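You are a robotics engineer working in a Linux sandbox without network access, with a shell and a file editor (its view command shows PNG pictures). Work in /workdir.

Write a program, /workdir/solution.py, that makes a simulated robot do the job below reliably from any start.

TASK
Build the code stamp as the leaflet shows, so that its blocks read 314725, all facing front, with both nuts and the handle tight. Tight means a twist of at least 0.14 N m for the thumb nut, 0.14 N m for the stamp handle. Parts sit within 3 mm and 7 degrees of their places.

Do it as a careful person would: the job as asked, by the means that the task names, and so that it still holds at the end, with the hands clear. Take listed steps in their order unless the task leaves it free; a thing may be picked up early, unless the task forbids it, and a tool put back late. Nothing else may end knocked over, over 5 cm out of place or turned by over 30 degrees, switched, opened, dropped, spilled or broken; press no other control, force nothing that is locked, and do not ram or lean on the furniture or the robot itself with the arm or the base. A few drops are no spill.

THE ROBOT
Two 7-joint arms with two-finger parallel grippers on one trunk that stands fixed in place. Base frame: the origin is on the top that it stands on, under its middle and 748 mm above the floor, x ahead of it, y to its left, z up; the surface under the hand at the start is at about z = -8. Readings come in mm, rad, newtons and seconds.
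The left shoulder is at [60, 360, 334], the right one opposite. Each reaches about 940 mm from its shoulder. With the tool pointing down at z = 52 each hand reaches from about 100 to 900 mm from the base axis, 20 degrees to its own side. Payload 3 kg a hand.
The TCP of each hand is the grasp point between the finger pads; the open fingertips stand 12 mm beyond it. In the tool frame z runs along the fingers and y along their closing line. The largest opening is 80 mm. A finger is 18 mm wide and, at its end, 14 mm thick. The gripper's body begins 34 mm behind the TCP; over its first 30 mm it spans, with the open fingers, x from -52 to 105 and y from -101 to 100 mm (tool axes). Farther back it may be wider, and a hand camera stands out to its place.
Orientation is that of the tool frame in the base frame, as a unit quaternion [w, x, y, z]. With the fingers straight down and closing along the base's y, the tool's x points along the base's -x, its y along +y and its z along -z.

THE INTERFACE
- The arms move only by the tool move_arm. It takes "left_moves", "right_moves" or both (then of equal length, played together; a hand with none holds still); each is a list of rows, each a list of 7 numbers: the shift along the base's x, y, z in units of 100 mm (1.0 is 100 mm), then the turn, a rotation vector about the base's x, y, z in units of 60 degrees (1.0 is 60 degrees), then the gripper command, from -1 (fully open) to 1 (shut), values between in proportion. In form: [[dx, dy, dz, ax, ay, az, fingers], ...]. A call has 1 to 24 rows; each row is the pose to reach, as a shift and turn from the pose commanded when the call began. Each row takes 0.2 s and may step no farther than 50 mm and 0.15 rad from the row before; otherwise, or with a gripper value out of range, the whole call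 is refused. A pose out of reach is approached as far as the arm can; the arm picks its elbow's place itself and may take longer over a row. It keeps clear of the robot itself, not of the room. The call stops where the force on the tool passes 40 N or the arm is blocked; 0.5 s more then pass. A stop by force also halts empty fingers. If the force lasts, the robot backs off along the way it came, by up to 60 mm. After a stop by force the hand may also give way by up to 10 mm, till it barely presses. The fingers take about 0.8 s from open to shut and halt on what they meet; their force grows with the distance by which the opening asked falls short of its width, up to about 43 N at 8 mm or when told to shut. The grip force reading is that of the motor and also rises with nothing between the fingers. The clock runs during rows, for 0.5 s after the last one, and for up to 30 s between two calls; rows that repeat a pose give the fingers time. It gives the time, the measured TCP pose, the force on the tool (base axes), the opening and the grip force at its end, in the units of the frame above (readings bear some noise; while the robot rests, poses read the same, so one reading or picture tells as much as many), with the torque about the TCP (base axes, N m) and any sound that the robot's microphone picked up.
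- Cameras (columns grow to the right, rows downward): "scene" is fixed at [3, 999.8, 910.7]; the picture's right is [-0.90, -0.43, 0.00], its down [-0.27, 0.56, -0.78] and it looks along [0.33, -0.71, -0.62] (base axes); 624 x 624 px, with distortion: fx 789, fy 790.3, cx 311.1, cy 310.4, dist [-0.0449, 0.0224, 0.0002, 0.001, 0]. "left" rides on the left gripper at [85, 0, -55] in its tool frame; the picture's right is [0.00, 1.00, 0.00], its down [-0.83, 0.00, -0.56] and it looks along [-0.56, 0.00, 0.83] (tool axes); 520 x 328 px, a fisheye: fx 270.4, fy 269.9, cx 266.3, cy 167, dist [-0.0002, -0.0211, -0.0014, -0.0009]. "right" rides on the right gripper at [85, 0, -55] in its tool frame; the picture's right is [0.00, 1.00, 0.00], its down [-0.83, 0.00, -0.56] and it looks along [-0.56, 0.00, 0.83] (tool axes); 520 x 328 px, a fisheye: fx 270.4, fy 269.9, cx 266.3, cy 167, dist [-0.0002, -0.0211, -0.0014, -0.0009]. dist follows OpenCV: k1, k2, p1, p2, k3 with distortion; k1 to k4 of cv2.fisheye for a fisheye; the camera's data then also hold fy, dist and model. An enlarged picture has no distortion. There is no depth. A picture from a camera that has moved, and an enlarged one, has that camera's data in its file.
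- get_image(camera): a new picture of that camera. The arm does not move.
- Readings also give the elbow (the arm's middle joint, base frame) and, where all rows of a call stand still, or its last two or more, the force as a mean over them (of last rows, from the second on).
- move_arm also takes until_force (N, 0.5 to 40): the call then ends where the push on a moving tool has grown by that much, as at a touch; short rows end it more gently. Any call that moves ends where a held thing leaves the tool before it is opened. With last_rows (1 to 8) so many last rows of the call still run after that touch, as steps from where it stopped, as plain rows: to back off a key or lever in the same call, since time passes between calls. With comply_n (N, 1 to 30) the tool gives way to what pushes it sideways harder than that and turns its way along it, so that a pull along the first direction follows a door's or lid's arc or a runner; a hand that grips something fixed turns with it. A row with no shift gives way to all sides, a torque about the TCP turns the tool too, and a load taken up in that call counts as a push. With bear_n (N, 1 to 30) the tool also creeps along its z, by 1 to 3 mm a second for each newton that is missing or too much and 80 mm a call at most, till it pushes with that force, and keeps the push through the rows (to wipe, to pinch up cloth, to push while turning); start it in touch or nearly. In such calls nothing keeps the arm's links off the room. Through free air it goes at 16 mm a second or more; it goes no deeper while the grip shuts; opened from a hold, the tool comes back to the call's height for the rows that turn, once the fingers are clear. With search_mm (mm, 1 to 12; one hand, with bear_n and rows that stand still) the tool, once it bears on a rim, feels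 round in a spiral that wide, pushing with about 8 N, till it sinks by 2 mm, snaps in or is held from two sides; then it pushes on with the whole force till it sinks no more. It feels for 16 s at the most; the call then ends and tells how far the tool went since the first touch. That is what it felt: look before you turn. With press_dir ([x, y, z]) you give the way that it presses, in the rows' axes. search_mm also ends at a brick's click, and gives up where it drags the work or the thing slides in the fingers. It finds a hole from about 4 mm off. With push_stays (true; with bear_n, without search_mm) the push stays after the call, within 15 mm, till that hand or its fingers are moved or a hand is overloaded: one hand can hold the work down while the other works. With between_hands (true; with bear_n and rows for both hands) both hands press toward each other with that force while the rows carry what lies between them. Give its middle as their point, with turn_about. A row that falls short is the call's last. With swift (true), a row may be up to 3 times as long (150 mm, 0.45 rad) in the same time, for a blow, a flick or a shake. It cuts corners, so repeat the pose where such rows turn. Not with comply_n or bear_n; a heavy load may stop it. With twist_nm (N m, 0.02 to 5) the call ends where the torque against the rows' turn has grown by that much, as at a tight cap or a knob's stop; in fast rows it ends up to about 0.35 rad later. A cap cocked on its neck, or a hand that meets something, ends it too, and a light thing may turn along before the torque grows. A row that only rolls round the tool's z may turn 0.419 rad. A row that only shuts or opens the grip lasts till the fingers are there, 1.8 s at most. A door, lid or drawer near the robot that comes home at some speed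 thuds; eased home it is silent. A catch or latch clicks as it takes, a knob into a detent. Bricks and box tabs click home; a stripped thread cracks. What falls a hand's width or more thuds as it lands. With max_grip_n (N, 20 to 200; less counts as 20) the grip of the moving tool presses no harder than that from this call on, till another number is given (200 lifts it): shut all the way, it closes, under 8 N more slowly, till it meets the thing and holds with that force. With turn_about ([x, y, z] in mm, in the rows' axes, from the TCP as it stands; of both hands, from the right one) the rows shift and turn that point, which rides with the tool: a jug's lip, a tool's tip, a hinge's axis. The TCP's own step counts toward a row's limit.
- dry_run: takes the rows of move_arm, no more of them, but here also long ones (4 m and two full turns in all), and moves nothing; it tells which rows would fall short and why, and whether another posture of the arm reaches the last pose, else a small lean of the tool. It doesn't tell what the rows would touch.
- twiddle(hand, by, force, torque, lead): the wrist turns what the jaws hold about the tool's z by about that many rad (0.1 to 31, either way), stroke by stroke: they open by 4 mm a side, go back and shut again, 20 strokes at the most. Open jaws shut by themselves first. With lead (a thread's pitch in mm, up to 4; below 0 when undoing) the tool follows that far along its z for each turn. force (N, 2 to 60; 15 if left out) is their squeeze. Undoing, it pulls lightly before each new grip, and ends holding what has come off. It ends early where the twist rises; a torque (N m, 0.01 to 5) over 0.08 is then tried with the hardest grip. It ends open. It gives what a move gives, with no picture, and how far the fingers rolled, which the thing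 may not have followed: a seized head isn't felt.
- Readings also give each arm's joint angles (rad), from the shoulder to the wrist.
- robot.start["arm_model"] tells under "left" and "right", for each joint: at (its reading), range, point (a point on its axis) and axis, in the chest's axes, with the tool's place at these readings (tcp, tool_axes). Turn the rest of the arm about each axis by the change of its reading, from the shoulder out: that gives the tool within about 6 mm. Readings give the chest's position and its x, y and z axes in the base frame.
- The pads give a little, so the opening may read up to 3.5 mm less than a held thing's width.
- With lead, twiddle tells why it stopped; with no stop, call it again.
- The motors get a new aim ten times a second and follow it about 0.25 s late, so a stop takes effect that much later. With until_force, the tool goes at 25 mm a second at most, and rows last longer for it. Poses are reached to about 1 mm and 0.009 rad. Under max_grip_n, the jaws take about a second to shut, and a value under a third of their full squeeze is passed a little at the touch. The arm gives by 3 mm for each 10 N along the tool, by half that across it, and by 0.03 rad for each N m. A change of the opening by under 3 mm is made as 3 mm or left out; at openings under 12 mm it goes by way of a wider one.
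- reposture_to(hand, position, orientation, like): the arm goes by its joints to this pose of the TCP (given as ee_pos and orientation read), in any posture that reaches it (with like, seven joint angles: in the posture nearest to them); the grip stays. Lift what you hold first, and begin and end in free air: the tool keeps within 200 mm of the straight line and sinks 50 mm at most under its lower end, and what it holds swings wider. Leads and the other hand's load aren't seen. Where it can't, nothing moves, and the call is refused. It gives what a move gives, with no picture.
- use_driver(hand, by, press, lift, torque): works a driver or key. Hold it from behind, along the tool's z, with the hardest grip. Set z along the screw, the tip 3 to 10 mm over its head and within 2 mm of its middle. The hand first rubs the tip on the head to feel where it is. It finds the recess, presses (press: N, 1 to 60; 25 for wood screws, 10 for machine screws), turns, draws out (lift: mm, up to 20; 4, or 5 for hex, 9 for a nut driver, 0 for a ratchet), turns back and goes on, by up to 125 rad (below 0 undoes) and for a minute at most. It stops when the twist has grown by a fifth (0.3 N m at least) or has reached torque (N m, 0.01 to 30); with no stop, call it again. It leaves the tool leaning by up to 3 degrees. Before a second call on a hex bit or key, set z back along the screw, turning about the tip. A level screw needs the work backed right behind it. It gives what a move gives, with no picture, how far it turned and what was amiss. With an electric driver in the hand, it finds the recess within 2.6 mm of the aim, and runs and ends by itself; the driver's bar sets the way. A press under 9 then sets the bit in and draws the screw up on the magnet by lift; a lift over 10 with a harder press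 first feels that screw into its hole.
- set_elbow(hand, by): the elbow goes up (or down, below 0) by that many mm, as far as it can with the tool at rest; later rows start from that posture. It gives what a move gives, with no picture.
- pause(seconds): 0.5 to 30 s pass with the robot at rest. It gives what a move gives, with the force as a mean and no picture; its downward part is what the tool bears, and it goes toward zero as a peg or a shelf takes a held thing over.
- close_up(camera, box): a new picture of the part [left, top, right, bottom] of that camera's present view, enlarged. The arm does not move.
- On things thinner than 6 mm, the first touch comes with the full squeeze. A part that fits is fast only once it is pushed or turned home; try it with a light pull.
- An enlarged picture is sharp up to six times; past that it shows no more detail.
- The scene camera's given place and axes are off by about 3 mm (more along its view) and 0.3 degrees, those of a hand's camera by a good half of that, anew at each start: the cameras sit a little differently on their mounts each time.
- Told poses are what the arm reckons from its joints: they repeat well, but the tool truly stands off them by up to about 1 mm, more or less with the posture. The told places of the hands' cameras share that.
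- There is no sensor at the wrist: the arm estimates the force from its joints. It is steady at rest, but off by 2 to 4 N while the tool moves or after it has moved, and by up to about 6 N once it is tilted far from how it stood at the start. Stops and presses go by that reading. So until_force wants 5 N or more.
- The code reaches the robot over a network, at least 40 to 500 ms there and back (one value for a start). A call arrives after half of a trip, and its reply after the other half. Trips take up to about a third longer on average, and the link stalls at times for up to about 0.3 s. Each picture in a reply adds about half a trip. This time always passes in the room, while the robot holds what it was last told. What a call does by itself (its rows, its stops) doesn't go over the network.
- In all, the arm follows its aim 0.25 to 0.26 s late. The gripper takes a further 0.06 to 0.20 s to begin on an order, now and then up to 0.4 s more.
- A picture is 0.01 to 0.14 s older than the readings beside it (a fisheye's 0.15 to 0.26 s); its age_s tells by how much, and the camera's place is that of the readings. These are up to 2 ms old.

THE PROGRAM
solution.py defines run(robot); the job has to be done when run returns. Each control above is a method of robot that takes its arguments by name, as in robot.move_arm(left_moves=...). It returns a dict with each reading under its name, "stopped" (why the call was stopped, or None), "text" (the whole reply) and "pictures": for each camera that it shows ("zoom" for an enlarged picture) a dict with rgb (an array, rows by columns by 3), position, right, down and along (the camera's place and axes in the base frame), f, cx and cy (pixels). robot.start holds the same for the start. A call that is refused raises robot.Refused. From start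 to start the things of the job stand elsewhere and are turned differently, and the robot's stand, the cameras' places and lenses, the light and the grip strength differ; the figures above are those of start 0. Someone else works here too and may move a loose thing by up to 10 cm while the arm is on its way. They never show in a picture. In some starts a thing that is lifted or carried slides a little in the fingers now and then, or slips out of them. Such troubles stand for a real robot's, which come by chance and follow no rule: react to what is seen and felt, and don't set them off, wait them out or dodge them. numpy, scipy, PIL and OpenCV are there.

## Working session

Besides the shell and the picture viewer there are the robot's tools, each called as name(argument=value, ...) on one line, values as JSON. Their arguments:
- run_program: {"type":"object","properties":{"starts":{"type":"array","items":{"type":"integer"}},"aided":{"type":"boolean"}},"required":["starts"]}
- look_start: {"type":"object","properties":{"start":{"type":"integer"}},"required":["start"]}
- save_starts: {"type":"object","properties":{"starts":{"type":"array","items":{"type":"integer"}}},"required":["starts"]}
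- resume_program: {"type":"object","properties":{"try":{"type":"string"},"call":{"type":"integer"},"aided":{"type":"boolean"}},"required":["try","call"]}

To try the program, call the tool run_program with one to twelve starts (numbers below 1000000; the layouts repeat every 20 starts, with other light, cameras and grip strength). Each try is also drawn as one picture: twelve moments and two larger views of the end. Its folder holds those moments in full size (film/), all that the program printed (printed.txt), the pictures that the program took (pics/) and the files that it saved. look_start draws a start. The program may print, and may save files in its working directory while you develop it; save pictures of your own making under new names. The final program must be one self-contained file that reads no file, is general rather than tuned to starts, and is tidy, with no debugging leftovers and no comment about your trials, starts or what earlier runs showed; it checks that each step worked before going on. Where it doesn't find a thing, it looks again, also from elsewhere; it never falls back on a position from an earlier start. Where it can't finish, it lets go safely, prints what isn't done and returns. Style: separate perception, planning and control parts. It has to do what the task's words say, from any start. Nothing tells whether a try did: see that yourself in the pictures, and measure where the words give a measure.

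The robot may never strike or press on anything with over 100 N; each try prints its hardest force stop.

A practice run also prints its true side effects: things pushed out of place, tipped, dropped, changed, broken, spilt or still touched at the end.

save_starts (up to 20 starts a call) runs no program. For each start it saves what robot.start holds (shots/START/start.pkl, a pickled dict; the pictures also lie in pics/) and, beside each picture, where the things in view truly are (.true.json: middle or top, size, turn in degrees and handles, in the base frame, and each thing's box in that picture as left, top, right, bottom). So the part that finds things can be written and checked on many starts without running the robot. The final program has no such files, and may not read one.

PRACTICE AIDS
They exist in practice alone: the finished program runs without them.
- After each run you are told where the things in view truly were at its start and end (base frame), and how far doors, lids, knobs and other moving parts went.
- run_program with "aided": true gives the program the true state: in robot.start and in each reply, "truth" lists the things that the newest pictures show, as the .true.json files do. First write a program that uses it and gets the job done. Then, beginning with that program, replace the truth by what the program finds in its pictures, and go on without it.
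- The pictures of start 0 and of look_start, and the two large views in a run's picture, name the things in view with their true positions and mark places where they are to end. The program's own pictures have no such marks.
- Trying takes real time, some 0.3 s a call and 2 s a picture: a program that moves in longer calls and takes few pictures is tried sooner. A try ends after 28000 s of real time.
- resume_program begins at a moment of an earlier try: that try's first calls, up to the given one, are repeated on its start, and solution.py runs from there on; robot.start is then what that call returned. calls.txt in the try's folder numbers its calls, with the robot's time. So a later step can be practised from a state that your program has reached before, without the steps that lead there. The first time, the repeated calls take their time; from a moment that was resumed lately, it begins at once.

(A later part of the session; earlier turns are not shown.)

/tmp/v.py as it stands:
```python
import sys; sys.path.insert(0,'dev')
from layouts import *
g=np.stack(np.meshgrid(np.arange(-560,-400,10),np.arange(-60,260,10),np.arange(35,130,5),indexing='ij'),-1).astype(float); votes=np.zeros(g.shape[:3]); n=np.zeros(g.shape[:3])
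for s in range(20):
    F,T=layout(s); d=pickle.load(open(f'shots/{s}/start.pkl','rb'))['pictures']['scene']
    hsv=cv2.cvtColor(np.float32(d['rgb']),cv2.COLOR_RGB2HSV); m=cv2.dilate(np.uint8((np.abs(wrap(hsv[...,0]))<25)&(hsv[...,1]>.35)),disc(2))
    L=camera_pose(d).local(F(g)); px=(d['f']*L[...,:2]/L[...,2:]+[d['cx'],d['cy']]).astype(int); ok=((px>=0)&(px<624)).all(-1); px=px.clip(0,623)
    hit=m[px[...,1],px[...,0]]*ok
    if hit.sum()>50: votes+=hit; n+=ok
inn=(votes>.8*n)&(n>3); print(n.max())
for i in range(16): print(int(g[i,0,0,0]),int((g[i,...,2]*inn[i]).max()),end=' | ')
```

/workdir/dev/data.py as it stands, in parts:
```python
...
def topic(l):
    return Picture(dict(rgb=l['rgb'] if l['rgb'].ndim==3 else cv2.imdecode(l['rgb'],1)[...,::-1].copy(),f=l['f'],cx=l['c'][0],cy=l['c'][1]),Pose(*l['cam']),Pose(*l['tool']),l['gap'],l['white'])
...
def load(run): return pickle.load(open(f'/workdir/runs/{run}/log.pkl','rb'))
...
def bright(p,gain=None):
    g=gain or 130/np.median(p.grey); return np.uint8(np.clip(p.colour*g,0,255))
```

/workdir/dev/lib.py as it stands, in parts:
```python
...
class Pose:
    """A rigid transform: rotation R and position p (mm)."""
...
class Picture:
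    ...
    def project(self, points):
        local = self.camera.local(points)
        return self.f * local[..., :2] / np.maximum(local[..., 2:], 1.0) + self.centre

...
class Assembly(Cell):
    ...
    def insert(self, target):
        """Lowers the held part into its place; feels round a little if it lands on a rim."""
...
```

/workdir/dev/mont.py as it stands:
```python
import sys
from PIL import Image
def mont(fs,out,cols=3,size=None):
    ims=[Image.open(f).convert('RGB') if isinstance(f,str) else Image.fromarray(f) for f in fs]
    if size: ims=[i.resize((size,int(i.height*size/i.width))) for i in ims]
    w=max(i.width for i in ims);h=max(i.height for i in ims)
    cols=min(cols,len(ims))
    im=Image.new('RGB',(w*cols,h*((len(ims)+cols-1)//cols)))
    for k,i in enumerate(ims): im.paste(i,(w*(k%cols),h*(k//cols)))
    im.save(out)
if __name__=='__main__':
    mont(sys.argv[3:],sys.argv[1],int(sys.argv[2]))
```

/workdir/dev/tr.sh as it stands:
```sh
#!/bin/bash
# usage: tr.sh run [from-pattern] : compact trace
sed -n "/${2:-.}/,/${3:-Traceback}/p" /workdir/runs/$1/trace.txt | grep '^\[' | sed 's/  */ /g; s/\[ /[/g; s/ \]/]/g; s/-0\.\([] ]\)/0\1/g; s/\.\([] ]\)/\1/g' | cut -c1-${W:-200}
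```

```bash
cd /workdir && sed -n 301,600p src/60_job.py; cat dev/trace.py; cat dev/ed.py
```

```text
        """Looks how the part sits in the fingers now."""
        part, grip = self.load
        self.check_hold()
        picture = self.arm.look(surround(part.shape, (self.arm.pose @ grip.tool.inverse()).raised(-4), 16))
        held, quality = measure_held(part, picture, grip.tool.inverse(), self.bench.things(but=[part]))
        if quality < PLAUSIBLE:
            raise Setback("it doesn't sit in the fingers as it should")
        grip.tool = held.inverse()

    def measure_seat(self, tool):
        """Looks again at what the held part goes onto, from beside the pose in which it is let go."""
        arm, bench, (part, grip) = self.arm, self.bench, self.load
        frame, above = bench.frame, clear_of(bench.frame, tool, self.load_points())
        if part.kind.pitch:
            thread = THREADS[part.place.p[0]]
            self.go(peering(arm, above, frame(thread.middle)))
            found, quality = measure_thread(thread, arm.look(surround(thread, frame, 20)), frame)
        else:
            self.go(above.shifted(45 * frame.R[:, 1]))
            hiders = [*bench.things(but=[FRAME, part]), (arm.pose @ grip.tool.inverse(), part.shape)]
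            prior = stiffness((2, 2, 0.05), (0.02, 0.02, 0.2))
            found, quality, _ = fit(FRAME, frame, [arm.look(frame(FRAME.corners))], prior, 3, None, hiders)
        if quality < (CONVINCING if part.kind.pitch else 0.3):
            self.frame_in_doubt = True
            raise Setback("the frame isn't where it was")
        bench.move_frame(found)

    def let_go(self):
        arm, (part, grip) = self.arm, self.load
        self.bench.pin(part, arm.pose @ grip.tool.inverse())
        self.last_seen = part.middle
        arm.set_opening(grip.opening)
        self.load = None

    def back_off(self):
        arm, frame = self.arm, self.bench.frame
        if clear_of(frame, arm.aim.raised(-40)).p[2] > arm.aim.p[2] - 39:
            free = arm.aim.shifted(30 * way_out(arm.aim))
            arm.move(free, clear_of(frame, free), step=15)

    def set_down(self, target):
        """Lowers the held part onto the board; with more room if it isn't seen how it is held."""
        arm, grip = self.arm, self.load[1]
        doubt = 1 + grip.play / 2
        self.go((target @ grip.tool).raised(30))
        try:
            self.measure_load()
        except Setback:
            self.check_hold()
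            doubt = 8
        tool = target @ grip.tool
        arm.move(tool.raised(6 + 2 * doubt), step=8)
        arm.feel(tool.raised(-doubt), force=6, step=1.5)
        self.let_go()
        self.back_off()

    def insert(self, target):
        """Lowers the held part into its place; feels round a little if it lands on a rim."""
        arm, (part, grip) = self.arm, self.load
        bench, entry = self.bench, part.kind.entry
        spin = bench.goal(part).inverse() @ target
        self.measure_seat(target @ grip.tool)
        self.go((bench.goal(part) @ spin @ grip.tool).raised(entry + 8))
        for offset in ((0, 0), (0, 0), (0.9, 0), (-0.9, 0), (0, 0.9), (0, -0.9)):
            self.measure_load()
            tool = bench.goal(part) @ Pose(p=[*offset, 0]) @ spin @ grip.tool
            arm.move(tool.raised(entry + 2), step=2)
            short = arm.feel(tool.raised(-2), force=6, step=1.1) - 2
            self.check_hold()
            if short < (entry - 1.5 if part.kind.pitch else 1.5):
                return self.let_go()
            arm.move(arm.aim.at_height(tool.p[2] + entry + 8), step=4)
        raise Setback("it doesn't go into its place")

    def thread_height(self, part):
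        """How high a screwed part still stands over its seat, from a look between the fingers."""
        goal = self.bench.goal(part)
        guess = Pose(part.pose.R, goal.p).at_height(part.pose.p[2])
        picture = self.arm.look(surround(part.shape, guess))
        pose, quality = measure_on_axis(part, picture, guess, self.bench.things(but=[part]))
        if quality < PLAUSIBLE:
            raise Setback("it isn't seen on its thread")
        self.bench.pin(part, pose)
        return pose.p[2] - goal.p[2]

    def run_down(self, part):
        """Screws the part between the open fingers down until it nearly touches the plate."""
        pitch, stopped = part.kind.pitch, None
        for _ in range(8):
            height = self.thread_height(part)
            if height < (SEATED if stopped else SLACK + 0.4):
                return
            if stopped:
                raise Setback(f"it doesn't run down its thread: {stopped}")
            turns, stopped = self.arm.twiddle(min((height - SLACK) / pitch, 2.4), pitch, torque=SEATING_TORQUE)
            self.bench.pin(part, part.pose.raised(-turns * pitch))
        raise Setback("it doesn't follow its thread")

    def tighten(self, part):
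        """Turns a screwed part to its seat, nips it up, feels that it is tight and looks that it is home."""
        self.regrip(part)
        arm, start, opening = self.arm, self.arm.aim, self.arm.opening
        for attempt in range(4):
            if attempt or part not in self.tight:
                arm.twiddle(2, part.kind.pitch, torque=SEATING_TORQUE)
                arm.move(*sweep(arm, arm.aim, start))
            arm.set_opening(0)
            arm.turn_against(SEATING_TORQUE)
            arm.turn_against(FINAL_TORQUE)
            if any(arm.proof_torque(opening) > PROOF_TORQUE for _ in range(10)):
                break
        else:
            raise Setback("it doesn't come tight")
        arm.move(*sweep(arm, arm.aim, start))
        if self.thread_height(part) > SEATED:
            raise Setback("it jams short of its seat")
        self.back_off()
        self.tight.add(part)
        return True

    def regrip(self, part):
        """Brings the open fingers round a part that sits on its thread."""
        self.use(self.arm_for(part.middle, part))
        self.untangle()
        terrain = self.terrain(but=[part])
        self.bench.pin(part, Pose(self.bench.frame.R, part.pose.p))
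        for grip in islice(free_grips(self.arm, terrain, part, square_grips(part, [0]), 1), 8):
            if self.way(part.pose @ grip.tool, terrain):
                return self.reach_round(part, grip)
        self.shunned = self.arm
        raise Setback("the hand can't get at it")

    def sits(self, part, pose, high=SEATED):
        """Whether a pose is the part's place, or at most `high` mm above it."""
        goal = self.bench.goal(part)
        spins = [goal @ Pose(turn("z", spin)) for spin in SPINS[part.kind]]
        angle = pose.tilt if part.kind.pitch else min(spin.gap_to(pose)[1] for spin in spins)
        return np.linalg.norm((pose.p - goal.p)[:2]) < 2.5 and -2.5 < pose.p[2] - goal.p[2] < high and angle < 6

    def seen_in_place(self, part, picture):
        """The part's pose if the picture shows it in its place and the right way round, else None."""
        pose, quality = remeasure(part, picture, part.pose, self.bench.things(but=[part]))
        if part.digit:
            *reading, score = read_block(picture, pose)
            quality *= reading == [part.digit, True] or score < LEGIBLE
        return pose if quality > PLAUSIBLE and self.sits(part, pose) else None

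    def confirm(self, part):
        pose = self.seen_in_place(part, self.arm.look(surround(part.shape, part.pose)))
        if pose is None:
            raise Setback("it isn't seen in its place")
        self.bench.fix(part, pose)

    def proofread(self):
        """Looks over the row of blocks once more before the plate hides it."""
        frame = self.bench.frame
        self.arm.set_opening(80)
        picture = self.view(frame(15 * UP), surround(FRAME, frame), OVERHEAD)
        for part in [part for part in self.bench.fitted if self.seen_in_place(part, picture) is None]:
            self.bench.doubt(part)
        return True

    def put_aside(self):
        """Sets the held part down on the board: in good order, or else just as it is held."""
        arm, (part, grip), terrain = self.arm, self.load, self.terrain()
        arm.move(clear_of(self.bench.frame, arm.aim, self.load_points()), step=10)
        held = arm.aim @ grip.tool.inverse()
        transfers = (self.first_reachable(set_downs_at(arm, terrain, part.kind, grip, wanted), part) for wanted in range(3))
        transfer = next(filter(None, transfers), None)
        spot = min(clearings(terrain, part.kind), key=lambda spot: np.linalg.norm(spot - held.p), default=None)
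        if spot is None:
            raise Defeat(f"there is no room to put the {part.name} down")
        lowest = np.vstack([held(part.shape.corners), arm.aim(finger_points(grip.opening))])[:, 2].min()
        self.set_down(transfer.target if transfer else Pose(held.R, spot).raised(held.p[2] - lowest))

    def recover(self):
        """Gets the hand empty and the arm clear of the work, in its plain posture, after a setback."""
        arm = self.arm
        for _ in range(4):
            try:
                arm.lose_aim()
                if self.load and arm.holds(self.load[1]):
                    self.put_aside()
                elif self.load:
                    self.last_seen = arm.pose.p
                    arm.set_opening(max(arm.gap, self.load[1].width) + 8)
                    self.load = None
                self.back_off()
                return self.untangle(tolerated=0)
            except Setback as setback:
                print(f"While clearing the hand: {setback}")
        if self.load:
            raise Defeat(f"the {self.load[0].name} can't be put down")

    def install(self, part):
        """Takes a part one step nearer to its place; gives whether it has got there."""
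        threaded = part.kind.pitch > 0
        self.find(part)
        if self.sits(part, part.pose, part.kind.entry if threaded else SEATED):
            if not threaded:
                self.bench.fix(part, part.pose)
                return True
            self.regrip(part)
        else:
            transfer = self.plan(part)
            self.pick(part, transfer.grip)
            if not transfer.final:
                self.set_down(transfer.target)
                return False
            self.insert(transfer.target)
            if threaded and (transfer.grip.slanted or hardship(self.arm, self.arm.aim) > 0.5):
                self.back_off()
                self.regrip(part)
        if threaded:
            self.run_down(part)
        self.back_off()
        self.confirm(part)
        return True

    def persist(self, step, *parts):
        """Repeats a step until it has worked."""
        title = " ".join([step.__name__, *(f"the {part.name}" for part in parts)])
        self.last_seen = next((part.middle for part in parts if part.pose is not None), HUB)
        self.shunned = None
        for _ in range(ATTEMPTS):
            try:
                if self.frame_in_doubt:
                    self.refind_frame()
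                if step(*parts):
                    return
            except (Setback, ValueError, cv2.error) as setback:
                print(f"Trying to {title}: {setback}")
                if self.bench:
                    self.recover()
        raise Defeat(f"all attempts to {title} failed")

    def build(self):
        self.persist(self.prepare)
        *blocks, plate, left_nut, right_nut, handle = self.bench.wanted
        for block in blocks:
            self.persist(self.install, block)
        self.persist(self.proofread)
        for part in (*blocks, plate, left_nut, right_nut):
            if part not in self.bench.fitted:
                self.persist(self.install, part)
        for nut in (right_nut, left_nut) * 2:
            self.persist(self.tighten, nut)
        self.persist(self.install, handle)
        self.persist(self.tighten, handle)

    def undone(self):
        """What is still to do, in words."""
        if self.bench is None:
            return ["no part is fitted"]
        return [f"the {part.name} isn't {'tight' if part in self.bench.fitted else 'fitted'}"
                for part in self.bench.wanted if part not in (self.tight if part.kind.pitch else self.bench.fitted)]

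    def withdraw(self):
        """Leaves the hands empty and away from the work."""
        if self.load:
            self.arm.feel(self.arm.aim.at_height(self.bench.level), force=6, step=2)
            self.let_go()
        if self.bench:
            self.back_off()
        self.untangle()
        self.go(self.arm.rest)


def run(robot):
    assembly = Assembly(robot)
    for stage in (assembly.build, assembly.withdraw):
        try:
            stage()
        except Exception as reason:
            print(f"Stopped: {reason}.")
    undone = assembly.undone()
    print(f"Not done: {'; '.join(undone)}." if undone else f"The stamp is built and reads {CODE}.")
# dev shim: logs pictures and calls, checkpoints for resume
import pickle,time,sys,functools,os,traceback
np.set_printoptions(suppress=True,linewidth=200)
LOG=[]; CALLS=[0]; TRACE=open('trace.txt','w'); JOB=[None]
def say(*a):
    print(f"[{CALLS[0]}|{JOB[0].arms[0].link.reading['clock']:.0f}s]",*a,file=TRACE); TRACE.flush()
def show(P,rel=True):
    if rel and JOB[0].bench: P=JOB[0].bench.frame.inverse()@P
    return f"{P.p.round(1)}{Rotation.from_matrix(P.R).as_euler('xyz',degrees=True).round(1)}"
_call=Link.call
def call(self,control,**k):
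    CALLS[0]+=1
    r=_call(self,control,**k)
    if control=='twiddle' or (control=='move_arm' and r['stopped'] and 'as was asked' not in r['stopped']) or 'twist_nm' in k:
        say(control,round(k.get('by',0),1),str(r['stopped'])[:85],[l for l in r['text'].split('\n') if not l.startswith(('left_','right_','chest','clock','stopped'))][:4] if control=='twiddle' else '',show(JOB[0].arm.pose) if JOB[0].arm else '',JOB[0].arm and JOB[0].arm.gap)
    if control=='dry_run' and 'fall short' in r['text']: say('  dry',r['text'][28:200].split(';')[0].split('(',1)[-1].replace('the arm ',''))
    odd={a:b for a,b in r.items() if 'times; it has' not in a and 'joints allow' not in a and not a.startswith(('left_','right_','chest','clock','stopped','text','pictures','truth','fingers rolled','strokes'))}
    if odd and control!='dry_run' and str(sorted(odd)) not in SEEN or 'sound' in str(odd) or 'heard' in str(odd): say('ODD',control,str(odd)[:300]); SEEN.add(str(sorted(odd)))
    if control=='close_up' and TRUTH and r.get('truth'): say('TRUTH',[(t['name'][-6:],t['centre'],t['yaw']) for t in (r['truth']['things'] if isinstance(r['truth'],dict) and 'things' in r['truth'] else r['truth']) if any(w in t['name'] for w in TRUTH)])
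    return r
Link.call=call
_look=Arm.look
def look(self,points):
    p=_look(self,points); j=JOB[0]; b=j.bench
    fr=sys._getframe(1)
    while fr and 'part' not in fr.f_locals: fr=fr.f_back
    LOG.append(dict(part=fr and fr.f_locals['part'].name,fitted=b and [q.name for q in b.fitted],tag=sys._getframe(2).f_code.co_name if sys._getframe(1).f_code.co_name=='view' else sys._getframe(1).f_code.co_name,call=CALLS[0],side=self.side,rgb=cv2.imencode('.jpg',p.rgb[...,::-1],[cv2.IMWRITE_JPEG_QUALITY,98,cv2.IMWRITE_JPEG_SAMPLING_FACTOR,cv2.IMWRITE_JPEG_SAMPLING_FACTOR_444])[1],f=p.f,c=p.centre,cam=(p.camera.R,p.camera.p),tool=(p.tool.R,p.tool.p),gap=p.gap,white=p.white,
        frame=b and (b.frame.R,b.frame.p),poses=b and {q.name:(q.pose.R,q.pose.p) for q in b.parts if q.pose is not None},load=j.load and (j.load[0].name,j.load[1].tool.R,j.load[1].tool.p)))
    return p
Arm.look=look
def wrapf(name,fmt):
    f=globals()[name]
    def g(*a,**k):
        t=time.process_time(); r=f(*a,**k); say(f'  {name}#{len(LOG)-1}',fmt(a,r),f'{time.process_time()-t:.1f}s'); return r
    globals()[name]=g
wrapf('measure',lambda a,r:f"{a[0].name} {show(r[0])} q{r[1]:.2f}")
wrapf('remeasure',lambda a,r:f"{show(r[0])} d{(r[0].p-a[2].p).round(1)} q{r[1]:.2f}")
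wrapf('measure_held',lambda a,r:f"d{show(a[2].inverse()@r[0],0)} q{r[1]:.2f} gap{a[1].gap}")
def wrapm(cls,name,fmt):
    f=getattr(cls,name)
    def g(self,*a,**k):
        t=time.process_time(); F=JOB[0].bench and JOB[0].bench.frame; r=f(self,*a,**k); say(f' {name}',fmt(self,a,r,F),f'{time.process_time()-t:.1f}s'); return r
    setattr(cls,name,g)
wrapm(Cell,'calibrate',lambda s,a,r,F:f"{s.arm.side} {show(s.bench.frame,0)} mount{(s.arm.mount.R@s.arm.correction.p).round(2)}")
wrapm(Cell,'survey',lambda s,a,r,F:f"#{len(LOG)-1} {np.round(a[:2])} "+' '.join(f"{p.name[-5:]}{s.bench.frame.local(p.middle).round().astype(int)}t{p.pose.tilt:.0f}" for p in s.bench.loose if p.pose is not None and s.bench.within(tile_at(*a[:2]),p,p.pose)).replace('ock ',''))
wrapm(Assembly,'plan',lambda s,a,r,F:r and f"{s.arm.side} j{s.arm.read('joint angles')[[0,2]].round(1)} final={r.final} cost{r.cost:.1f} w{r.grip.width}+{r.grip.play:.0f} pick{np.round(split_axes((a[0].pose@r.grip.tool).R)[0])},{np.degrees(split_axes((a[0].pose@r.grip.tool).R)[1]).round()} place{np.round(split_axes((r.target@r.grip.tool).R)[0])},{np.degrees(split_axes((r.target@r.grip.tool).R)[1]).round()} target{show(r.target)}")
wrapm(Assembly,'measure_seat',lambda s,a,r,F:f"#{len(LOG)-1} {show(F.inverse()@s.bench.frame,0)}")
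wrapm(Arm,'feel',lambda s,a,r,F:f"short {r:.1f} {(s.pose.p-a[0].p).round(1)} F{s.force} gap{s.gap} gf{s.read('finger_force')}")
wrapm(Bench,'match_hues',lambda s,a,r,F:f'{s.parts[0].paint.hue-45:.1f}')
_unwind=Arm.proof_torque
def unwind(s,o):
    r=_unwind(s,o); say(f' STATIC <{r:.2f}>'); return r
Arm.proof_torque=unwind
_untwist=Arm.untwist
def untwist(s):
    q=s.read('joint angles')[:3]; _untwist(s); say(' untwist',s.side,q.round(1),s.read('joint angles').round(1))
Arm.untwist=untwist
wrapf('measure_thread',lambda a,r:f"q{r[1]:.2f}")
wrapf('measure_stamp',lambda a,r:f"{show(r[0])} q{r[1]:.2f}")
_read=read_block
def read_block(*a):
    r=_read(*a)
    if r[2]<.8: say('   read',r[0],r[1],round(float(r[2]),2))
    return r
_recover=Assembly.recover
def recover(self,*a):
    say('SETBACK',sys.exc_info()[1] if sys.exc_info()[0] is Setback else traceback.format_exc().replace('\n','|')[-600:]); NSET[0]+=1
    if NSET[0]>MAXSET: raise SystemExit
    return _recover(self,*a)
Assembly.recover=recover
P2=lambda P:None if P is None else (P.R,P.p)
U2=lambda t:None if t is None else Pose(*t)
def state(j):
    b=j.bench; ix=b.parts.index
    return dict(call=CALLS[0],frame=P2(b.frame),fitted={ix(p):h for p,h in b.fitted.items()},tight=[ix(p) for p in j.tight],sight=[(q,ix(p),P2(P)) for q,p,P in b.sightings],arm=j.arms.index(j.arm),
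        arms=[dict(mount=P2(a.mount),correction=P2(a.correction),aim=P2(a.aim),white=a.white,offset=a.offset,opening=a.opening,aim_checks=a.aim_checks) for a in j.arms])
STATES={}
_persist=Assembly.persist; STEP=[0]; SKIP=[0]
def persist(self,step,*parts):
    if not parts: return _persist(self,step) if SKIP[0]<7 else None
    part=parts[0]
    STEP[0]=max(STEP[0]+1,10 if step.__name__=='tighten' else min(self.bench.wanted.index(part)+1,9))
    if STEP[0]<SKIP[0]: return
    STATES[round(self.arm.link.reading['clock'],1)]=dict(state(self),step=STEP[0]); say('=====',STEP[0],step.__name__,part.name)
    pickle.dump(STATES,open('states.pkl','wb'))
    if STEP[0]==STOP: raise SystemExit
    return _persist(self,step,*parts)
Assembly.persist=persist
wrapf('measure_on_axis',lambda a,r:f"{show(r[0])} q{r[1]:.2f}")
_init=Assembly.__init__
def init(self,robot):
    JOB[0]=self
    if robot.start['clock']>0:
        sts=pickle.load(open(RESUME+'/states.pkl','rb')); k=min(sts,key=lambda t:abs(t-robot.start['clock'])); S=sts[k]
        assert abs(k-robot.start['clock'])<5,(k,robot.start['clock'])
        st=dict(robot.start); st['pictures']=LENS; st['arm_model']={n:{'point':[[60,y,0]],'range':[[-3.64774,2.07694]]*7} for n,y in (('left',360),('right',-360))}
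        st.update({a:b for a,b in robot.pause(seconds=.5).items() if a!='pictures'}); robot.start=st; CALLS[0]=S['call']+1
        _init(self,robot); SKIP[0]=S.get('step',len(S['fitted'])+1)
        b=self.bench=Bench(U2(S['frame']))
        self.tight={b.parts[i] for i in S['tight']}
        b.fitted={b.parts[i]:h for i,h in S['fitted'].items()}; b.sightings=[(q,b.parts[i],U2(P)) for q,i,P in S['sight']]; b.settle()
        self.arm=self.arms[S['arm']]
        for a,d in zip(self.arms,S['arms']):
            for n,v in d.items(): setattr(a,n,U2(v) if isinstance(v,tuple) else v)
        self.prepare=lambda:True
    else:
        _init(self,robot); pickle.dump(robot.start['pictures'],open('lens.pkl','wb'))
Assembly.__init__=init
_build=Assembly.build
def build(self):
    try: _build(self)
    except Exception: say('END',traceback.format_exc()); raise
Assembly.build=build
_run=run
def run(robot):
    global LENS
    if robot.start['clock']>0:
        LENS=pickle.load(open(RESUME+'/lens.pkl','rb')); pickle.dump(LENS,open('lens.pkl','wb'))
    try: _run(robot)
    except SystemExit: print('dev stop')
    except Exception: say(traceback.format_exc()); raise
    finally: pickle.dump(LOG,open('log.pkl','wb'))
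SEEN=set(); TRUTH=(); RESUME=None; STOP=None; MAXSET=8; NSET=[0]
def sub(f,a,b):
    s=open(f).read(); assert s.count(a)==1,(f,a,s.count(a)); open(f,'w').write(s.replace(a,b))
def between(f,a,b,new):
    "replace from marker a up to (not including) marker b"
    s=open(f).read(); assert s.count(a)==1,(f,a,s.count(a)); i=s.index(a); j=s.index(b,i+1) if b else len(s); open(f,'w').write(s[:i]+new+s[j:])
H,G,M,P,L,C,J=['/workdir/src/'+n+'.py' for n in '00_header 10_geometry 20_models 30_perception 40_planning 50_control 60_job'.split()]
T='/workdir/dev/trace.py'
```

```bash
cd /workdir && cat dev/t.sh dev/q.sh; cat dev/v.py dev/ov.py dev/data.py; ls runs | tail -15; cp -r src bak/src_046
```

```text
#!/bin/bash
# usage: t.sh run from to : trace with repeats folded
W=${W:-170} /workdir/dev/tr.sh "$@" | sed 's/ [0-9.]*s$//; s/the commanded pose is now.*one//; s/row [0-9]*: //' | awk '{k=$0; sub(/^\[[0-9]+\|[0-9]+s\]/,"",k); if(k==p){n++} else {if(n)printf " x%d",n+1; n=0; printf "\n%s",$0}; p=k} END{print ""}'
grep -v -e remeasure -e measure -e untwist -e dry -e survey -e ODD -e " plan " runs/$(ls runs | tail -1)/trace.txt | sed 's/  */ /g; s/(\w* hand): the torque grew by the amount asked; the commanded pose//; s/the twist at the wrist rose to the torque asked for/STOP/; s/^\[[0-9]*|//; s/move_arm 0//' | cut -c1-${W:-130}
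# usage: v.py out.png run:idx,idx ... : montage of logged pictures
import sys; sys.path.insert(0,'dev')
from data import *
ims=[]
for a in sys.argv[2:]:
    run,ix=a.split(':'); L=load(run)
    for i in eval('['+ix+']'):
        im=cv2.resize(bright(topic(L[i])),(400,400),interpolation=cv2.INTER_AREA); cv2.putText(im,f"{run[9:]}#{i}",(4,16),0,.55,(255,255,0),1); ims.append(im)
while len(ims)%4 and len(ims)>4: ims.append(ims[0]*0)
cv2.imwrite(sys.argv[1],np.vstack([np.hstack(ims[k:k+4]) for k in range(0,len(ims),4)])[...,::-1])
# usage: ov.py out.png run:idx,idx : overlays of the part's pose (from next log entry) on logged pictures
import sys; sys.path.insert(0,'dev')
from data import *
ims=[]
for a in sys.argv[2:]:
    run,ix=a.split(':'); L=load(run)
    for i in eval('['+ix+']'):
        F,parts,things=world(L[i]); p=parts[L[i]['part']]; pics=[topic(L[i-1]),topic(L[i])]
        P,q=measure(p,pics,p.pose,F([0,0,BOARD_Z])[2],things(p.name))
        for pc in pics:
            sh=cover_round(pc,p,P,things(p.name)).share(P)
            im=cv2.resize(overlay(pc,p.shape,P,p.paint,things(p.name),130/np.median(pc.grey))[60:460,60:460],(400,400)); cv2.putText(im,f"{run[9:]}#{i} q{q:.2f} share{sh:.2f}",(4,16),0,.55,(255,255,0),1); ims.append(im)
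while len(ims)%4 and len(ims)>4: ims.append(ims[0]*0)
cv2.imwrite(sys.argv[1],np.vstack([np.hstack(ims[k:k+4]) for k in range(0,len(ims),4)])[...,::-1])
import pickle,sys,numpy as np
sys.path.insert(0,'/workdir/dev')
from lib import *
from mont import mont
def topic(l):
    return Picture(dict(rgb=l['rgb'] if l['rgb'].ndim==3 else cv2.imdecode(l['rgb'],1)[...,::-1].copy(),f=l['f'],cx=l['c'][0],cy=l['c'][1]),Pose(*l['cam']),Pose(*l['tool']),l['gap'],l['white'])
def loadlog(path):
    log,tr,F=pickle.load(open(path,'rb'))
    return log,tr,Pose(*F)
np.set_printoptions(suppress=True,linewidth=160)
def overlay(p,sh,P,paint,hid=(),gain=2):
    pts,ac,found,clear,_=find_edges(p,sh,P,paint,.5,hid); px=p.project(P(pts)); im=np.uint8(np.clip(p.colour*gain,0,255))
    tol=1.3*max(.25*p.scale_at(P.p),1)
    for a,b,c in zip(px,found,clear):
        cv2.circle(im,tuple(np.int32(a*4)),6,(0,255,0) if c>0 and np.linalg.norm(a-b)<tol else (255,0,255) if c>0 else (255,0,0),-1,cv2.LINE_AA,2)
    return im
def show(P): return f"{P.p.round(2)} {Rotation.from_matrix(P.R).as_euler('xyz',degrees=True).round(2)}"
def fitshape(make,d,groups,spans=(1.5,1,.7,.5,.5,.5),sig=.5):
    "groups: [pose, pictures, paint, prior, hiders]"
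    from scipy.spatial import cKDTree
    d=dict(d); keys=list(d)
    for span in spans:
        sh=make(d); sh2=[make({**d,k:d[k]+.01}) for k in keys]; J=[];r=[];W=[];tol=[]; n=6*len(groups)
        for gi,(P,pics,paint,prior,hid) in enumerate(groups):
            for p in pics:
                X,ac,found,clear,_=find_edges(p,sh,P,paint,span,hid)
                res=lambda P,X:((p.project(P(X))-found)*ac).sum(1)
                r0=res(P,X); j=np.zeros((len(X),n+len(keys)))
                for k in range(6): j[:,6*gi+k]=(res(P.nudged(np.eye(6)[k]*1e-4),X)-r0)/1e-4
                for k,s2 in enumerate(sh2):
                    X2=s2.edges(P.local(p.camera.p))[0]; dist,ix=cKDTree(X2).query(X); j[:,n+k]=np.where(dist<.1,(res(P,X2[ix])-r0)/.01,0)
                J.append(j);r.append(r0);W.append(clear);tol.append(np.full(len(X),max(.5*span*p.scale_at(P.p),1)))
        J=np.vstack(J);r,W,tol=map(np.concatenate,(r,W,tol)); x=np.zeros(J.shape[1]); pr=np.eye(len(x))/sig**2
        for gi,g in enumerate(groups): pr[6*gi:6*gi+6,6*gi:6*gi+6]=g[3]*10
        for _ in range(8):
            w=W/(1+((r+J@x)/tol)**2)**2; x=-np.linalg.solve(J.T@(J*w[:,None])+pr,J.T@(w*r))
        for gi,g in enumerate(groups): g[0]=g[0].nudged(x[6*gi:6*gi+6])
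        for k,key in enumerate(keys): d[key]+=x[n+k]
    print({k:round(float(v),2) for k,v in d.items()},'med',np.median(np.abs(r[W>0])).round(2))
    return d
def load(run): return pickle.load(open(f'/workdir/runs/{run}/log.pkl','rb'))
def world(l):
    "Bench-like view of a log entry: frame, parts by name"
    W,S=kit_parts(); parts={p.name:p for p in W+S}
    for n,P in l['poses'].items(): parts[n].pose=Pose(*P)
    F=Pose(*l['frame'])
    things=lambda *but:[(F,FRAME)]+[(p.pose,p.shape) for p in parts.values() if p.pose is not None and p.name not in but]
    return F,parts,things
def bright(p,gain=None):
    g=gain or 130/np.median(p.grey); return np.uint8(np.clip(p.colour*g,0,255))
042_start136
042_start138
042_start139
043_start128
044_start128
046_start1003
046_start1006
046_start1012
046_start1015
046_start1019
046_start1020
046_start1028
046_start1041
046_start1054
046_start19
```

```bash
cd /workdir && W=190 dev/t.sh 046_start1015 560 700 | head -70
```

```text
(no output)
```

```bash
cd /workdir && cat dev/tr.sh; grep -n "=====" runs/046_start1015/trace.txt | tail -3; awk '/===== 14/{f=1} f' runs/046_start1015/trace.txt | sed 's/  */ /g' | cut -c1-190 | grep -v " dry " | head -75
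```

```text
#!/bin/bash
# usage: tr.sh run [from-pattern] : compact trace
sed -n "/${2:-.}/,/${3:-Traceback}/p" /workdir/runs/$1/trace.txt | grep '^\[' | sed 's/  */ /g; s/\[ /[/g; s/ \]/]/g; s/-0\.\([] ]\)/0\1/g; s/\.\([] ]\)/\1/g' | cut -c1-${W:-200}
143:[529|1156s] ===== 12 tighten right thumb nut
149:[546|1179s] ===== 13 tighten left thumb nut
155:[563|1200s] ===== 14 install handle
[563|1200s] ===== 14 install handle
[572|1209s] measure_stamp#95 [ 1.4 -0.4 -0. ][-0. 0. -0.6] q0.80 26.4s
[579|1249s] untwist left [ 0.4 -0. 0.4] [ 0.8 -0. 0.1 2.5 0. 0.7 -0.7]
[584|1254s] survey #96 [286. 20.] andle[287 16 -3]t85 1.2s
[592|1262s] measure#98 handle [250.9 11.8 -5.7][84.6 -0.1 96.9] q0.79 0.7s
[594|1262s] plan left j[0.9 0.3] final=False cost4.0 w36+0 pick-95.0,[ 0. 39. 0.] place-105.0,[ -0. -45. 0.] target[ 90. 75. -19.][ 0.1 -0.1 86.5] 1.1s
[599|1270s] remeasure#99 [251.7 11.9 -4.6][84.2 -0.2 96.8] d[ 0. -0.8 1.1] q0.80 0.1s
[603|1273s] remeasure#100 [251.4 12.1 -4.2][85. -0.1 96.7] d[0.2 0.2 0.4] q0.78 0.1s
[610|1286s] measure_held#101 d[-0. -1.2 -0.8][-0.2 0.4 -0. ] q0.84 gap34.3 1.1s
[612|1291s] feel short 1.8 [ 0.1 -0.2 1.8] F[-0.6 2. 5.8] gap34.3 gf36.1 0.0s
[619|1301s] untwist left [ 0.2 -0. 0.7] [ 0.6 -0. 0.3 2.5 0. 0.7 -0.7]
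[623|1305s] survey #102 [90. 75.] andle[90 75 17]t0 2.0s
[631|1315s] measure#104 handle [119.2 76.1 -13.2][ -0.1 -0.1 -179.2] q0.02 3.9s
[636|1324s] survey #105 [ 0 120] 1.7s
[641|1331s] survey #106 [0 0] 1.3s
[646|1337s] survey #107 [240 120] andle[154 77 17]t4 1.2s
[654|1346s] measure#109 handle [154.9 75.8 -11.4][ 8.2 0.1 -98.3] q0.23 4.2s
[659|1355s] survey #110 [240 0] andle[160 95 -4]t85 1.2s
[667|1364s] measure#112 handle [155.4 74.6 -12.7][ 8.5 0.1 -110.5] q0.22 5.0s
[675|1382s] untwist right [ 0.6 -0. 0.3] [ 0.6 -0. 0.3 2.5 0. 0.7 -0.7]
[680|1387s] survey #113 [ 0 -110] 1.7s
[687|1401s] untwist left [ 0.1 -0. 0.8] [ 0.8 -0. 0.1 2.5 -0. 0.7 -0.7]
[692|1406s] survey #114 [ 240 -110] 1.2s
[697|1414s] survey #115 [-240 120] 0[-201 17 -3]t0 1.7s
[704|1426s] untwist right [ 0.7 -0. 0.2] [ 0.7 -0. 0.2 2.5 0. 0.7 -0.7]
[709|1431s] survey #116 [-240 0] 6[-249 -53 -2]t1 0[-200 18 -3]t0 1.3s
[714|1437s] survey #117 [-240 -110] 6[-249 -53 -2]t1 1.2s
[719|1444s] survey #118 [90. 75.] andle[149 85 1]t78 1.8s
[727|1453s] measure#120 handle [148.2 79. 52.7][169.2 -0.1 76.4] q0.78 4.7s
[729|1453s] plan right j[0.4 0.3] final=False cost3.6 w36+0 pick65.0,[ -0. -19. 0.] place135.0,[ 0. 50. -0.] target[ 40.6 -109.4 9. ][ 99.8 -0.1 146.5] 2.5s
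[734|1466s] remeasure#121 [148.4 79.2 52.5][169.8 0.2 76.4] d[ 0.1 -0.2 -0.2] q0.88 0.1s
[735|1470s] SETBACK the fingers met something on the way down
[740|1476s] untwist right [ 0.3 -0. 0.5] [ 0.8 -0. 0. 2.5 0. 0.7 -0.7]
[745|1481s] survey #122 [155. 77.] andle[155 78 17]t169 1.5s
[753|1491s] measure#124 handle [148.5 79.1 52.8][169.4 -0.1 76.3] q0.79 0.9s
[755|1491s] plan right j[0.6 0.1] final=False cost3.6 w36+0 pick65.0,[ 0. -19. 0.] place135.0,[ 0. 50. -0.] target[ 40.6 -109.4 9. ][ 99.8 -0.1 146.5] 2.5s
[760|1499s] remeasure#125 [148.5 79.4 52.5][169.9 0.2 76.4] d[ 0.2 -0. -0.3] q0.88 0.2s
[761|1503s] SETBACK the fingers met something on the way down
[766|1510s] untwist right [ 0.6 -0. 0.3] [ 0.6 -0. 0.3 2.5 0. 0.7 -0.7]
[771|1514s] survey #126 [155. 78.] andle[155 78 17]t169 1.5s
[779|1524s] measure#128 handle [148.5 79.1 52.5][169.4 -0.1 75.3] q0.78 0.9s
[781|1524s] plan right j[0.4 0.4] final=False cost3.6 w36+0 pick64.0,[ -0. -19. 0.] place135.0,[ 0. 50. -0.] target[ 40.6 -109.4 9. ][ 99.8 -0.1 146.5] 2.6s
[786|1532s] remeasure#129 [148.7 79.4 52.6][170.2 0.1 75.4] d[ 0.3 -0.3 0.1] q0.88 0.2s
[787|1536s] SETBACK the fingers met something on the way down
[792|1543s] untwist right [ 0.2 -0. 0.7] [ 0.8 -0. 0. 2.5 0. 0.7 -0.7]
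[797|1548s] survey #130 [155. 77.] andle[155 78 17]t169 1.4s
[805|1558s] measure#132 handle [151. 78.4 52.3][172. -0.1 75.7] q0.83 0.9s
[807|1558s] plan right j[0.7 0.1] final=False cost4.0 w36+0 pick64.0,[ 0. -22. -0.] place135.0,[ 0. 50. -0.] target[ 40.6 -109.4 9. ][ 99.8 -0.1 146.5] 2.7s
[812|1566s] remeasure#133 [151.4 78.6 52.6][172.8 0.1 75.7] d[ 0. -0.4 0.3] q0.87 0.2s
[813|1570s] SETBACK the fingers met something on the way down
[818|1577s] untwist right [ 0.6 -0. 0.3] [ 0.6 -0. 0.3 2.5 0. 0.7 -0.7]
[823|1582s] survey #134 [156. 77.] andle[156 77 17]t172 1.4s
[831|1591s] measure#136 handle [151.7 78.5 52.5][172.7 -0.1 75.4] q0.83 0.9s
[833|1591s] plan right j[0.4 0.3] final=False cost4.1 w36+0 pick64.0,[ -0. -23. 0.] place135.0,[ 0. 50. -0.] target[ 40.6 -109.4 9. ][ 99.8 -0.1 146.5] 2.6s
[838|1600s] remeasure#137 [152.1 78.3 52.7][173.5 0.1 75.5] d[-0.2 -0.3 0.2] q0.87 0.1s
[839|1604s] SETBACK the fingers met something on the way down
[844|1611s] untwist right [ 0.3 -0. 0.6] [ 0.7 -0. 0.2 2.5 0. 0.7 -0.7]
[849|1616s] survey #138 [156. 77.] andle[156 77 17]t173 1.4s
[857|1625s] measure#140 handle [158.7 76.4 52.1][179.7 -0.1 70.6] q0.88 4.2s
[859|1625s] plan right j[0.5 0.2] final=False cost7.1 w36+0 pick59.0,[ 0. -25. -0.] place135.0,[ 0. 55. 0.] target[ 40.6 -109.4 9. ][ 99.8 -0.1 146.5] 2.1s
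[864|1637s] remeasure#141 [158.7 76.1 51.8][-179.9 0.1 70.7] d[-0.2 0.1 -0.3] q0.79 0.2s
[865|1641s] SETBACK the fingers met something on the way down
[870|1651s] untwist right [-0.7 0.5 1.6] [ 0.8 -0. 0. 2.5 0. 0.7 -0.7]
[875|1656s] survey #142 [159. 76.] andle[159 76 16]t180 2.0s
[883|1665s] measure#144 handle [158.2 76.6 51.7][179.5 -0.1 77. ] q0.84 0.9s
[885|1665s] plan right j[0.7 0.1] final=False cost6.4 w36+0 pick66.0,[ 0. -24. 0.] place135.0,[ 0. 55. 0.] target[ 40.6 -109.4 9. ][ 99.8 -0.1 146.5] 2.8s
[890|1674s] remeasure#145 [159.1 76.5 52.2][-179.9 0. 77.1] d[-0.3 -0.8 0.5] q0.79 0.2s
[891|1678s] move_arm 0 stopped in row 10 (right hand): the force on the tool passed its limit at 40 N (the r [161.4 76.8 18.4][-179.9 24.3 -12.9] 47.9
[891|1678s] ODD move_arm {'stops so far': '1, the hardest at 40 N'}
[891|1678s] SETBACK the fingers met something on the way down
[895|1683s] ODD set_elbow {'right hand out of reach, approached as far as the arm can': 'row 1', 'stops so far': '1, the hardest at 40 N'}
[896|1685s] untwist right [ 0.6 -0. 0.3] [ 0.6 -0. 0.3 2.5 0. 0.7 -0.7]
[901|1690s] survey #146 [159. 77.] andle[159 77 16]t179 1.4s
[909|1700s] measure#148 handle [158.6 76.6 52. ][179.7 -0.1 85.4] q0.82 0.9s
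[911|1700s] plan right j[0.3 0.4] final=False cost5.9 w36+0 pick74.0,[ -0. -25. 0.] place135.0,[ 0. 55. 0.] target[ 40.6 -109.4 9. ][ 99.8 -0.1 146.5] 2.5s
```

```bash
cd /workdir && python3 - <<'E'
import sys; sys.path.insert(0,'dev')
from data import *
L=load('046_start1015')
ims=[]
for i in (101,102,103,120):
    p=topic(L[i]); im=bright(p)
    if i==102:
        F=Pose(*L[i]['frame']); c=p.project(F([90,75,17])).astype(int); im=im[c[1]-60:c[1]+60,c[0]-60:c[0]+60]
    ims.append(cv2.resize(im,(330,330),interpolation=cv2.INTER_CUBIC))
cv2.imwrite('/tmp/a.png',np.hstack(ims)[...,::-1])
E
awk '/===== 14/{f=1} f' runs/046_start1006/trace.txt | sed 's/  */ /g' | cut -c1-150 | grep -v " dry " | head -32
```

```text
[561|1215s] ===== 14 install handle
[570|1227s] untwist left [ 0.2 -0. 0.7] [ 0.9 -0. 0. 2.5 0. 0.7 -0.7]
[574|1231s] measure_stamp#99 [-7.9 -8. -0. ][ 0. 0. -0.5] q0.56 27.1s
[579|1265s] survey #100 [300. -7.] andle[322 -7 -3]t84 2.0s
[587|1276s] measure#102 handle [289.5 7.6 -5.8][84.3 -0.1 65.8] q0.75 0.8s
[589|1276s] plan left j[ 1.4 -0.2] final=False cost2.1 w36+0 pick-115.0,[ 0. -16. -0.] place-85.0,[ 0. -16. 0.] target[84.6 71.4 -6.1][83.8 -0.1 95.8]
[594|1288s] remeasure#103 [288.8 7.4 -4.8][84.2 0.1 65.8] d[-0.2 0.7 1. ] q0.88 0.1s
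[598|1292s] remeasure#104 [288.9 7.6 -4.8][84.2 -0.2 65.9] d[ 0.2 -0.1 -0.1] q0.89 0.1s
[605|1307s] measure_held#105 d[ 0. -1.1 -0. ][-0.3 -0.3 -0. ] q0.90 gap34.4 0.9s
[607|1312s] feel short 1.1 [ 0.5 -0.1 1. ] F[-0.1 -0.5 2.6] gap34.4 gf32.4 0.0s
[614|1322s] survey #106 [120. 75.] andle[120 75 -2]t84 2.4s
[622|1334s] measure#108 handle [84.9 73. -4.8][84.3 -0.1 95.8] q0.80 1.2s
[624|1334s] plan left j[0.8 0.2] final=False cost1.8 w36+0 pick-84.0,[ 0. 49. -0.] place-75.0,[ 0. -35. 0.] target[ -0. 75. -19.][ -0.1 -0.1 105.3] 1.
[629|1343s] remeasure#109 [85.5 73.2 -5.3][84.6 -0.1 95.7] d[ 0.2 -0.7 -0.5] q0.82 0.2s
[636|1358s] measure_held#110 d[-0.2 -0.5 0.8][0.2 0.2 0. ] q0.71 gap34.4 1.4s
[638|1364s] feel short 1.9 [ 0.4 -0.4 1.8] F[-1.5 -1.4 1. ] gap34.4 gf32.4 0.0s
[645|1373s] survey #111 [ 0. 75.] andle[ 0 75 18]t0 2.3s
[649|1382s] untwist left [-0. -0. 0.9] [ 0.7 -0. 0.2 2.5 0. 0.7 -0.7]
[657|1392s] measure#113 handle [ 2.4 75.9 -18.2][ 0. -0.1 59.6] q0.84 1.8s
[659|1392s] plan left j[0.6 0.3] final=True cost0.1 w36+0 pick-106.0,[ 0. 0. -0.] place-75.0,[-0. 0. 0.] target[ 0. -0. 23.][ 0. 0. 90.] 0.8s
[664|1400s] remeasure#114 [ 2.1 76.1 -17.7][ 0.3 -0.3 60.1] d[0.2 0.3 0.5] q0.88 0.3s
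[671|1412s] measure_thread#115 q0.85 0.3s
[671|1412s] measure_seat #115 [ 3. -1.8 -0. ][0. 0. 0.] 0.4s
[675|1416s] measure_held#116 d[-0. 0. 0.4][ 0.4 -0.6 0. ] q0.72 gap34.4 1.5s
[677|1421s] feel short 14.2 [ 0.2 0. 14.2] F[-1.7 -1. 1.3] gap34.4 gf33.3 0.0s
[680|1424s] measure_held#117 d[ 0.2 0.6 -0.5][ 0. -0.1 0. ] q0.73 gap34.4 1.6s
[682|1430s] feel short 13.6 [-0. 0.4 13.6] F[0.2 0. 1.7] gap34.4 gf32.6 0.0s
[685|1433s] measure_held#118 d[-0.2 -0.1 -0. ][ 0.1 -0.1 0. ] q0.72 gap34.4 1.5s
[687|1438s] feel short 13.6 [ 0.2 -0.9 13.6] F[-3.7 1.2 0. ] gap34.4 gf33.5 0.0s
[690|1441s] measure_held#119 d[-0.1 -0. 0.3][ 0.1 -0.1 0. ] q0.71 gap34.4 1.5s
[692|1446s] feel short 14.1 [ 0.4 0.6 14.1] F[-2.1 -0.3 0.1] gap34.4 gf32.7 0.0s
[695|1450s] measure_held#120 d[-0. 0.1 0.3][0.1 0.1 0. ] q0.73 gap34.4 1.5s
```

View /tmp/a.png

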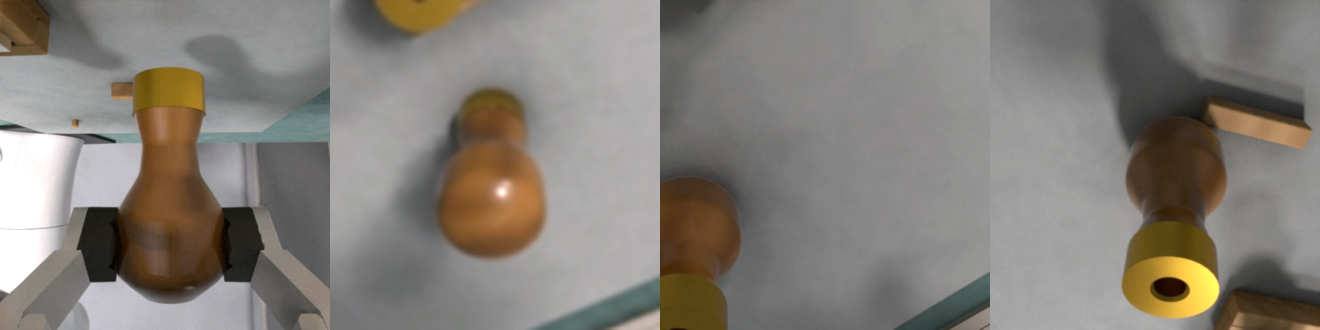

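```bash
cd /workdir && grep -h "measure_stamp" runs/04*/trace.txt /dev/null -H | sed 's/  */ /g; s/runs.//; s/.trace.txt//' | cut -c1-120; cat > dev/st.py <<'E'
import sys; sys.path.insert(0,'dev')
from data import *
ims=[]
for run,i in (('046_start1006',99),('046_start1015',95)):
    L=load(run)
    for k in (i-1,i):
        ims.append(cv2.resize(bright(topic(L[k])),(400,400),interpolation=cv2.INTER_AREA))
cv2.imwrite('/tmp/a.png',np.hstack(ims)[...,::-1])
E
python3 dev/st.py
```

```text
046_start1003:[197|348s] measure_stamp#34 [-0.1 0.1 -0.1][ 0. 0. -0.] q0.91 15.3s
046_start1003:[551|1276s] measure_stamp#95 [ 0.5 -1. -0. ][ 0. 0. -0.5] q0.72 27.2s
046_start1006:[206|347s] measure_stamp#34 [0.4 0.3 0. ][ 0. -0. 0.1] q0.91 15.1s
046_start1006:[574|1231s] measure_stamp#99 [-7.9 -8. -0. ][ 0. 0. -0.5] q0.56 27.1s
046_start1012:[210|340s] measure_stamp#34 [ 0.2 0.1 -0.1][-0. -0. -0.] q0.93 14.9s
046_start1012:[591|1300s] measure_stamp#100 [ 0.3 0.3 -0. ][-0. -0. -0.2] q0.80 26.6s
046_start1015:[197|298s] measure_stamp#34 [ 0.4 0.1 -0. ][ 0. 0. -0.1] q0.91 14.9s
046_start1015:[572|1209s] measure_stamp#95 [ 1.4 -0.4 -0. ][-0. 0. -0.6] q0.80 26.4s
046_start1019:[211|368s] measure_stamp#35 [ 0.2 -0.1 -0.1][-0. -0. -0.] q0.91 15.3s
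046_start1019:[607|1346s] measure_stamp#101 [-1.1 -0. -0. ][-0. 0. -0.4] q0.85 26.3s
046_start1020:[201|290s] measure_stamp#34 [-0.3 -0.1 0. ][-0. 0. 0.] q0.92 15.1s
046_start1020:[578|1134s] measure_stamp#98 [ 0.8 -0.3 0. ][-0. 0. -0.4] q0.91 27.0s
046_start1028:[517|874s] measure_stamp#79 [ 0.1 -0.4 -0.1][-0. -0. -0.1] q0.89 14.0s
046_start1028:[1009|1947s] measure_stamp#151 [ 0.2 -0.5 -0. ][-0. 0. -0.9] q0.76 27.3s
046_start1041:[202|302s] measure_stamp#34 [-0.3 0.1 -0. ][-0. -0. -0.] q0.87 15.0s
046_start1041:[580|1224s] measure_stamp#96 [-0. -0.9 -0. ][ 0. 0. -0.4] q0.84 27.0s
046_start1054:[210|342s] measure_stamp#34 [ 0.3 -0. -0.1][-0. -0. 0.] q0.92 14.6s
046_start1054:[771|1574s] measure_stamp#128 [ 0.1 -0.8 -0.1][ 0. 0. -0.8] q0.66 27.3s
046_start19:[206|322s] measure_stamp#34 [-0.1 0. -0. ][-0. -0. 0.] q0.89 15.2s
046_start19:[603|1214s] measure_stamp#103 [-0.7 -1. -0. ][ 0. -0. -0.6] q0.85 26.2s
```

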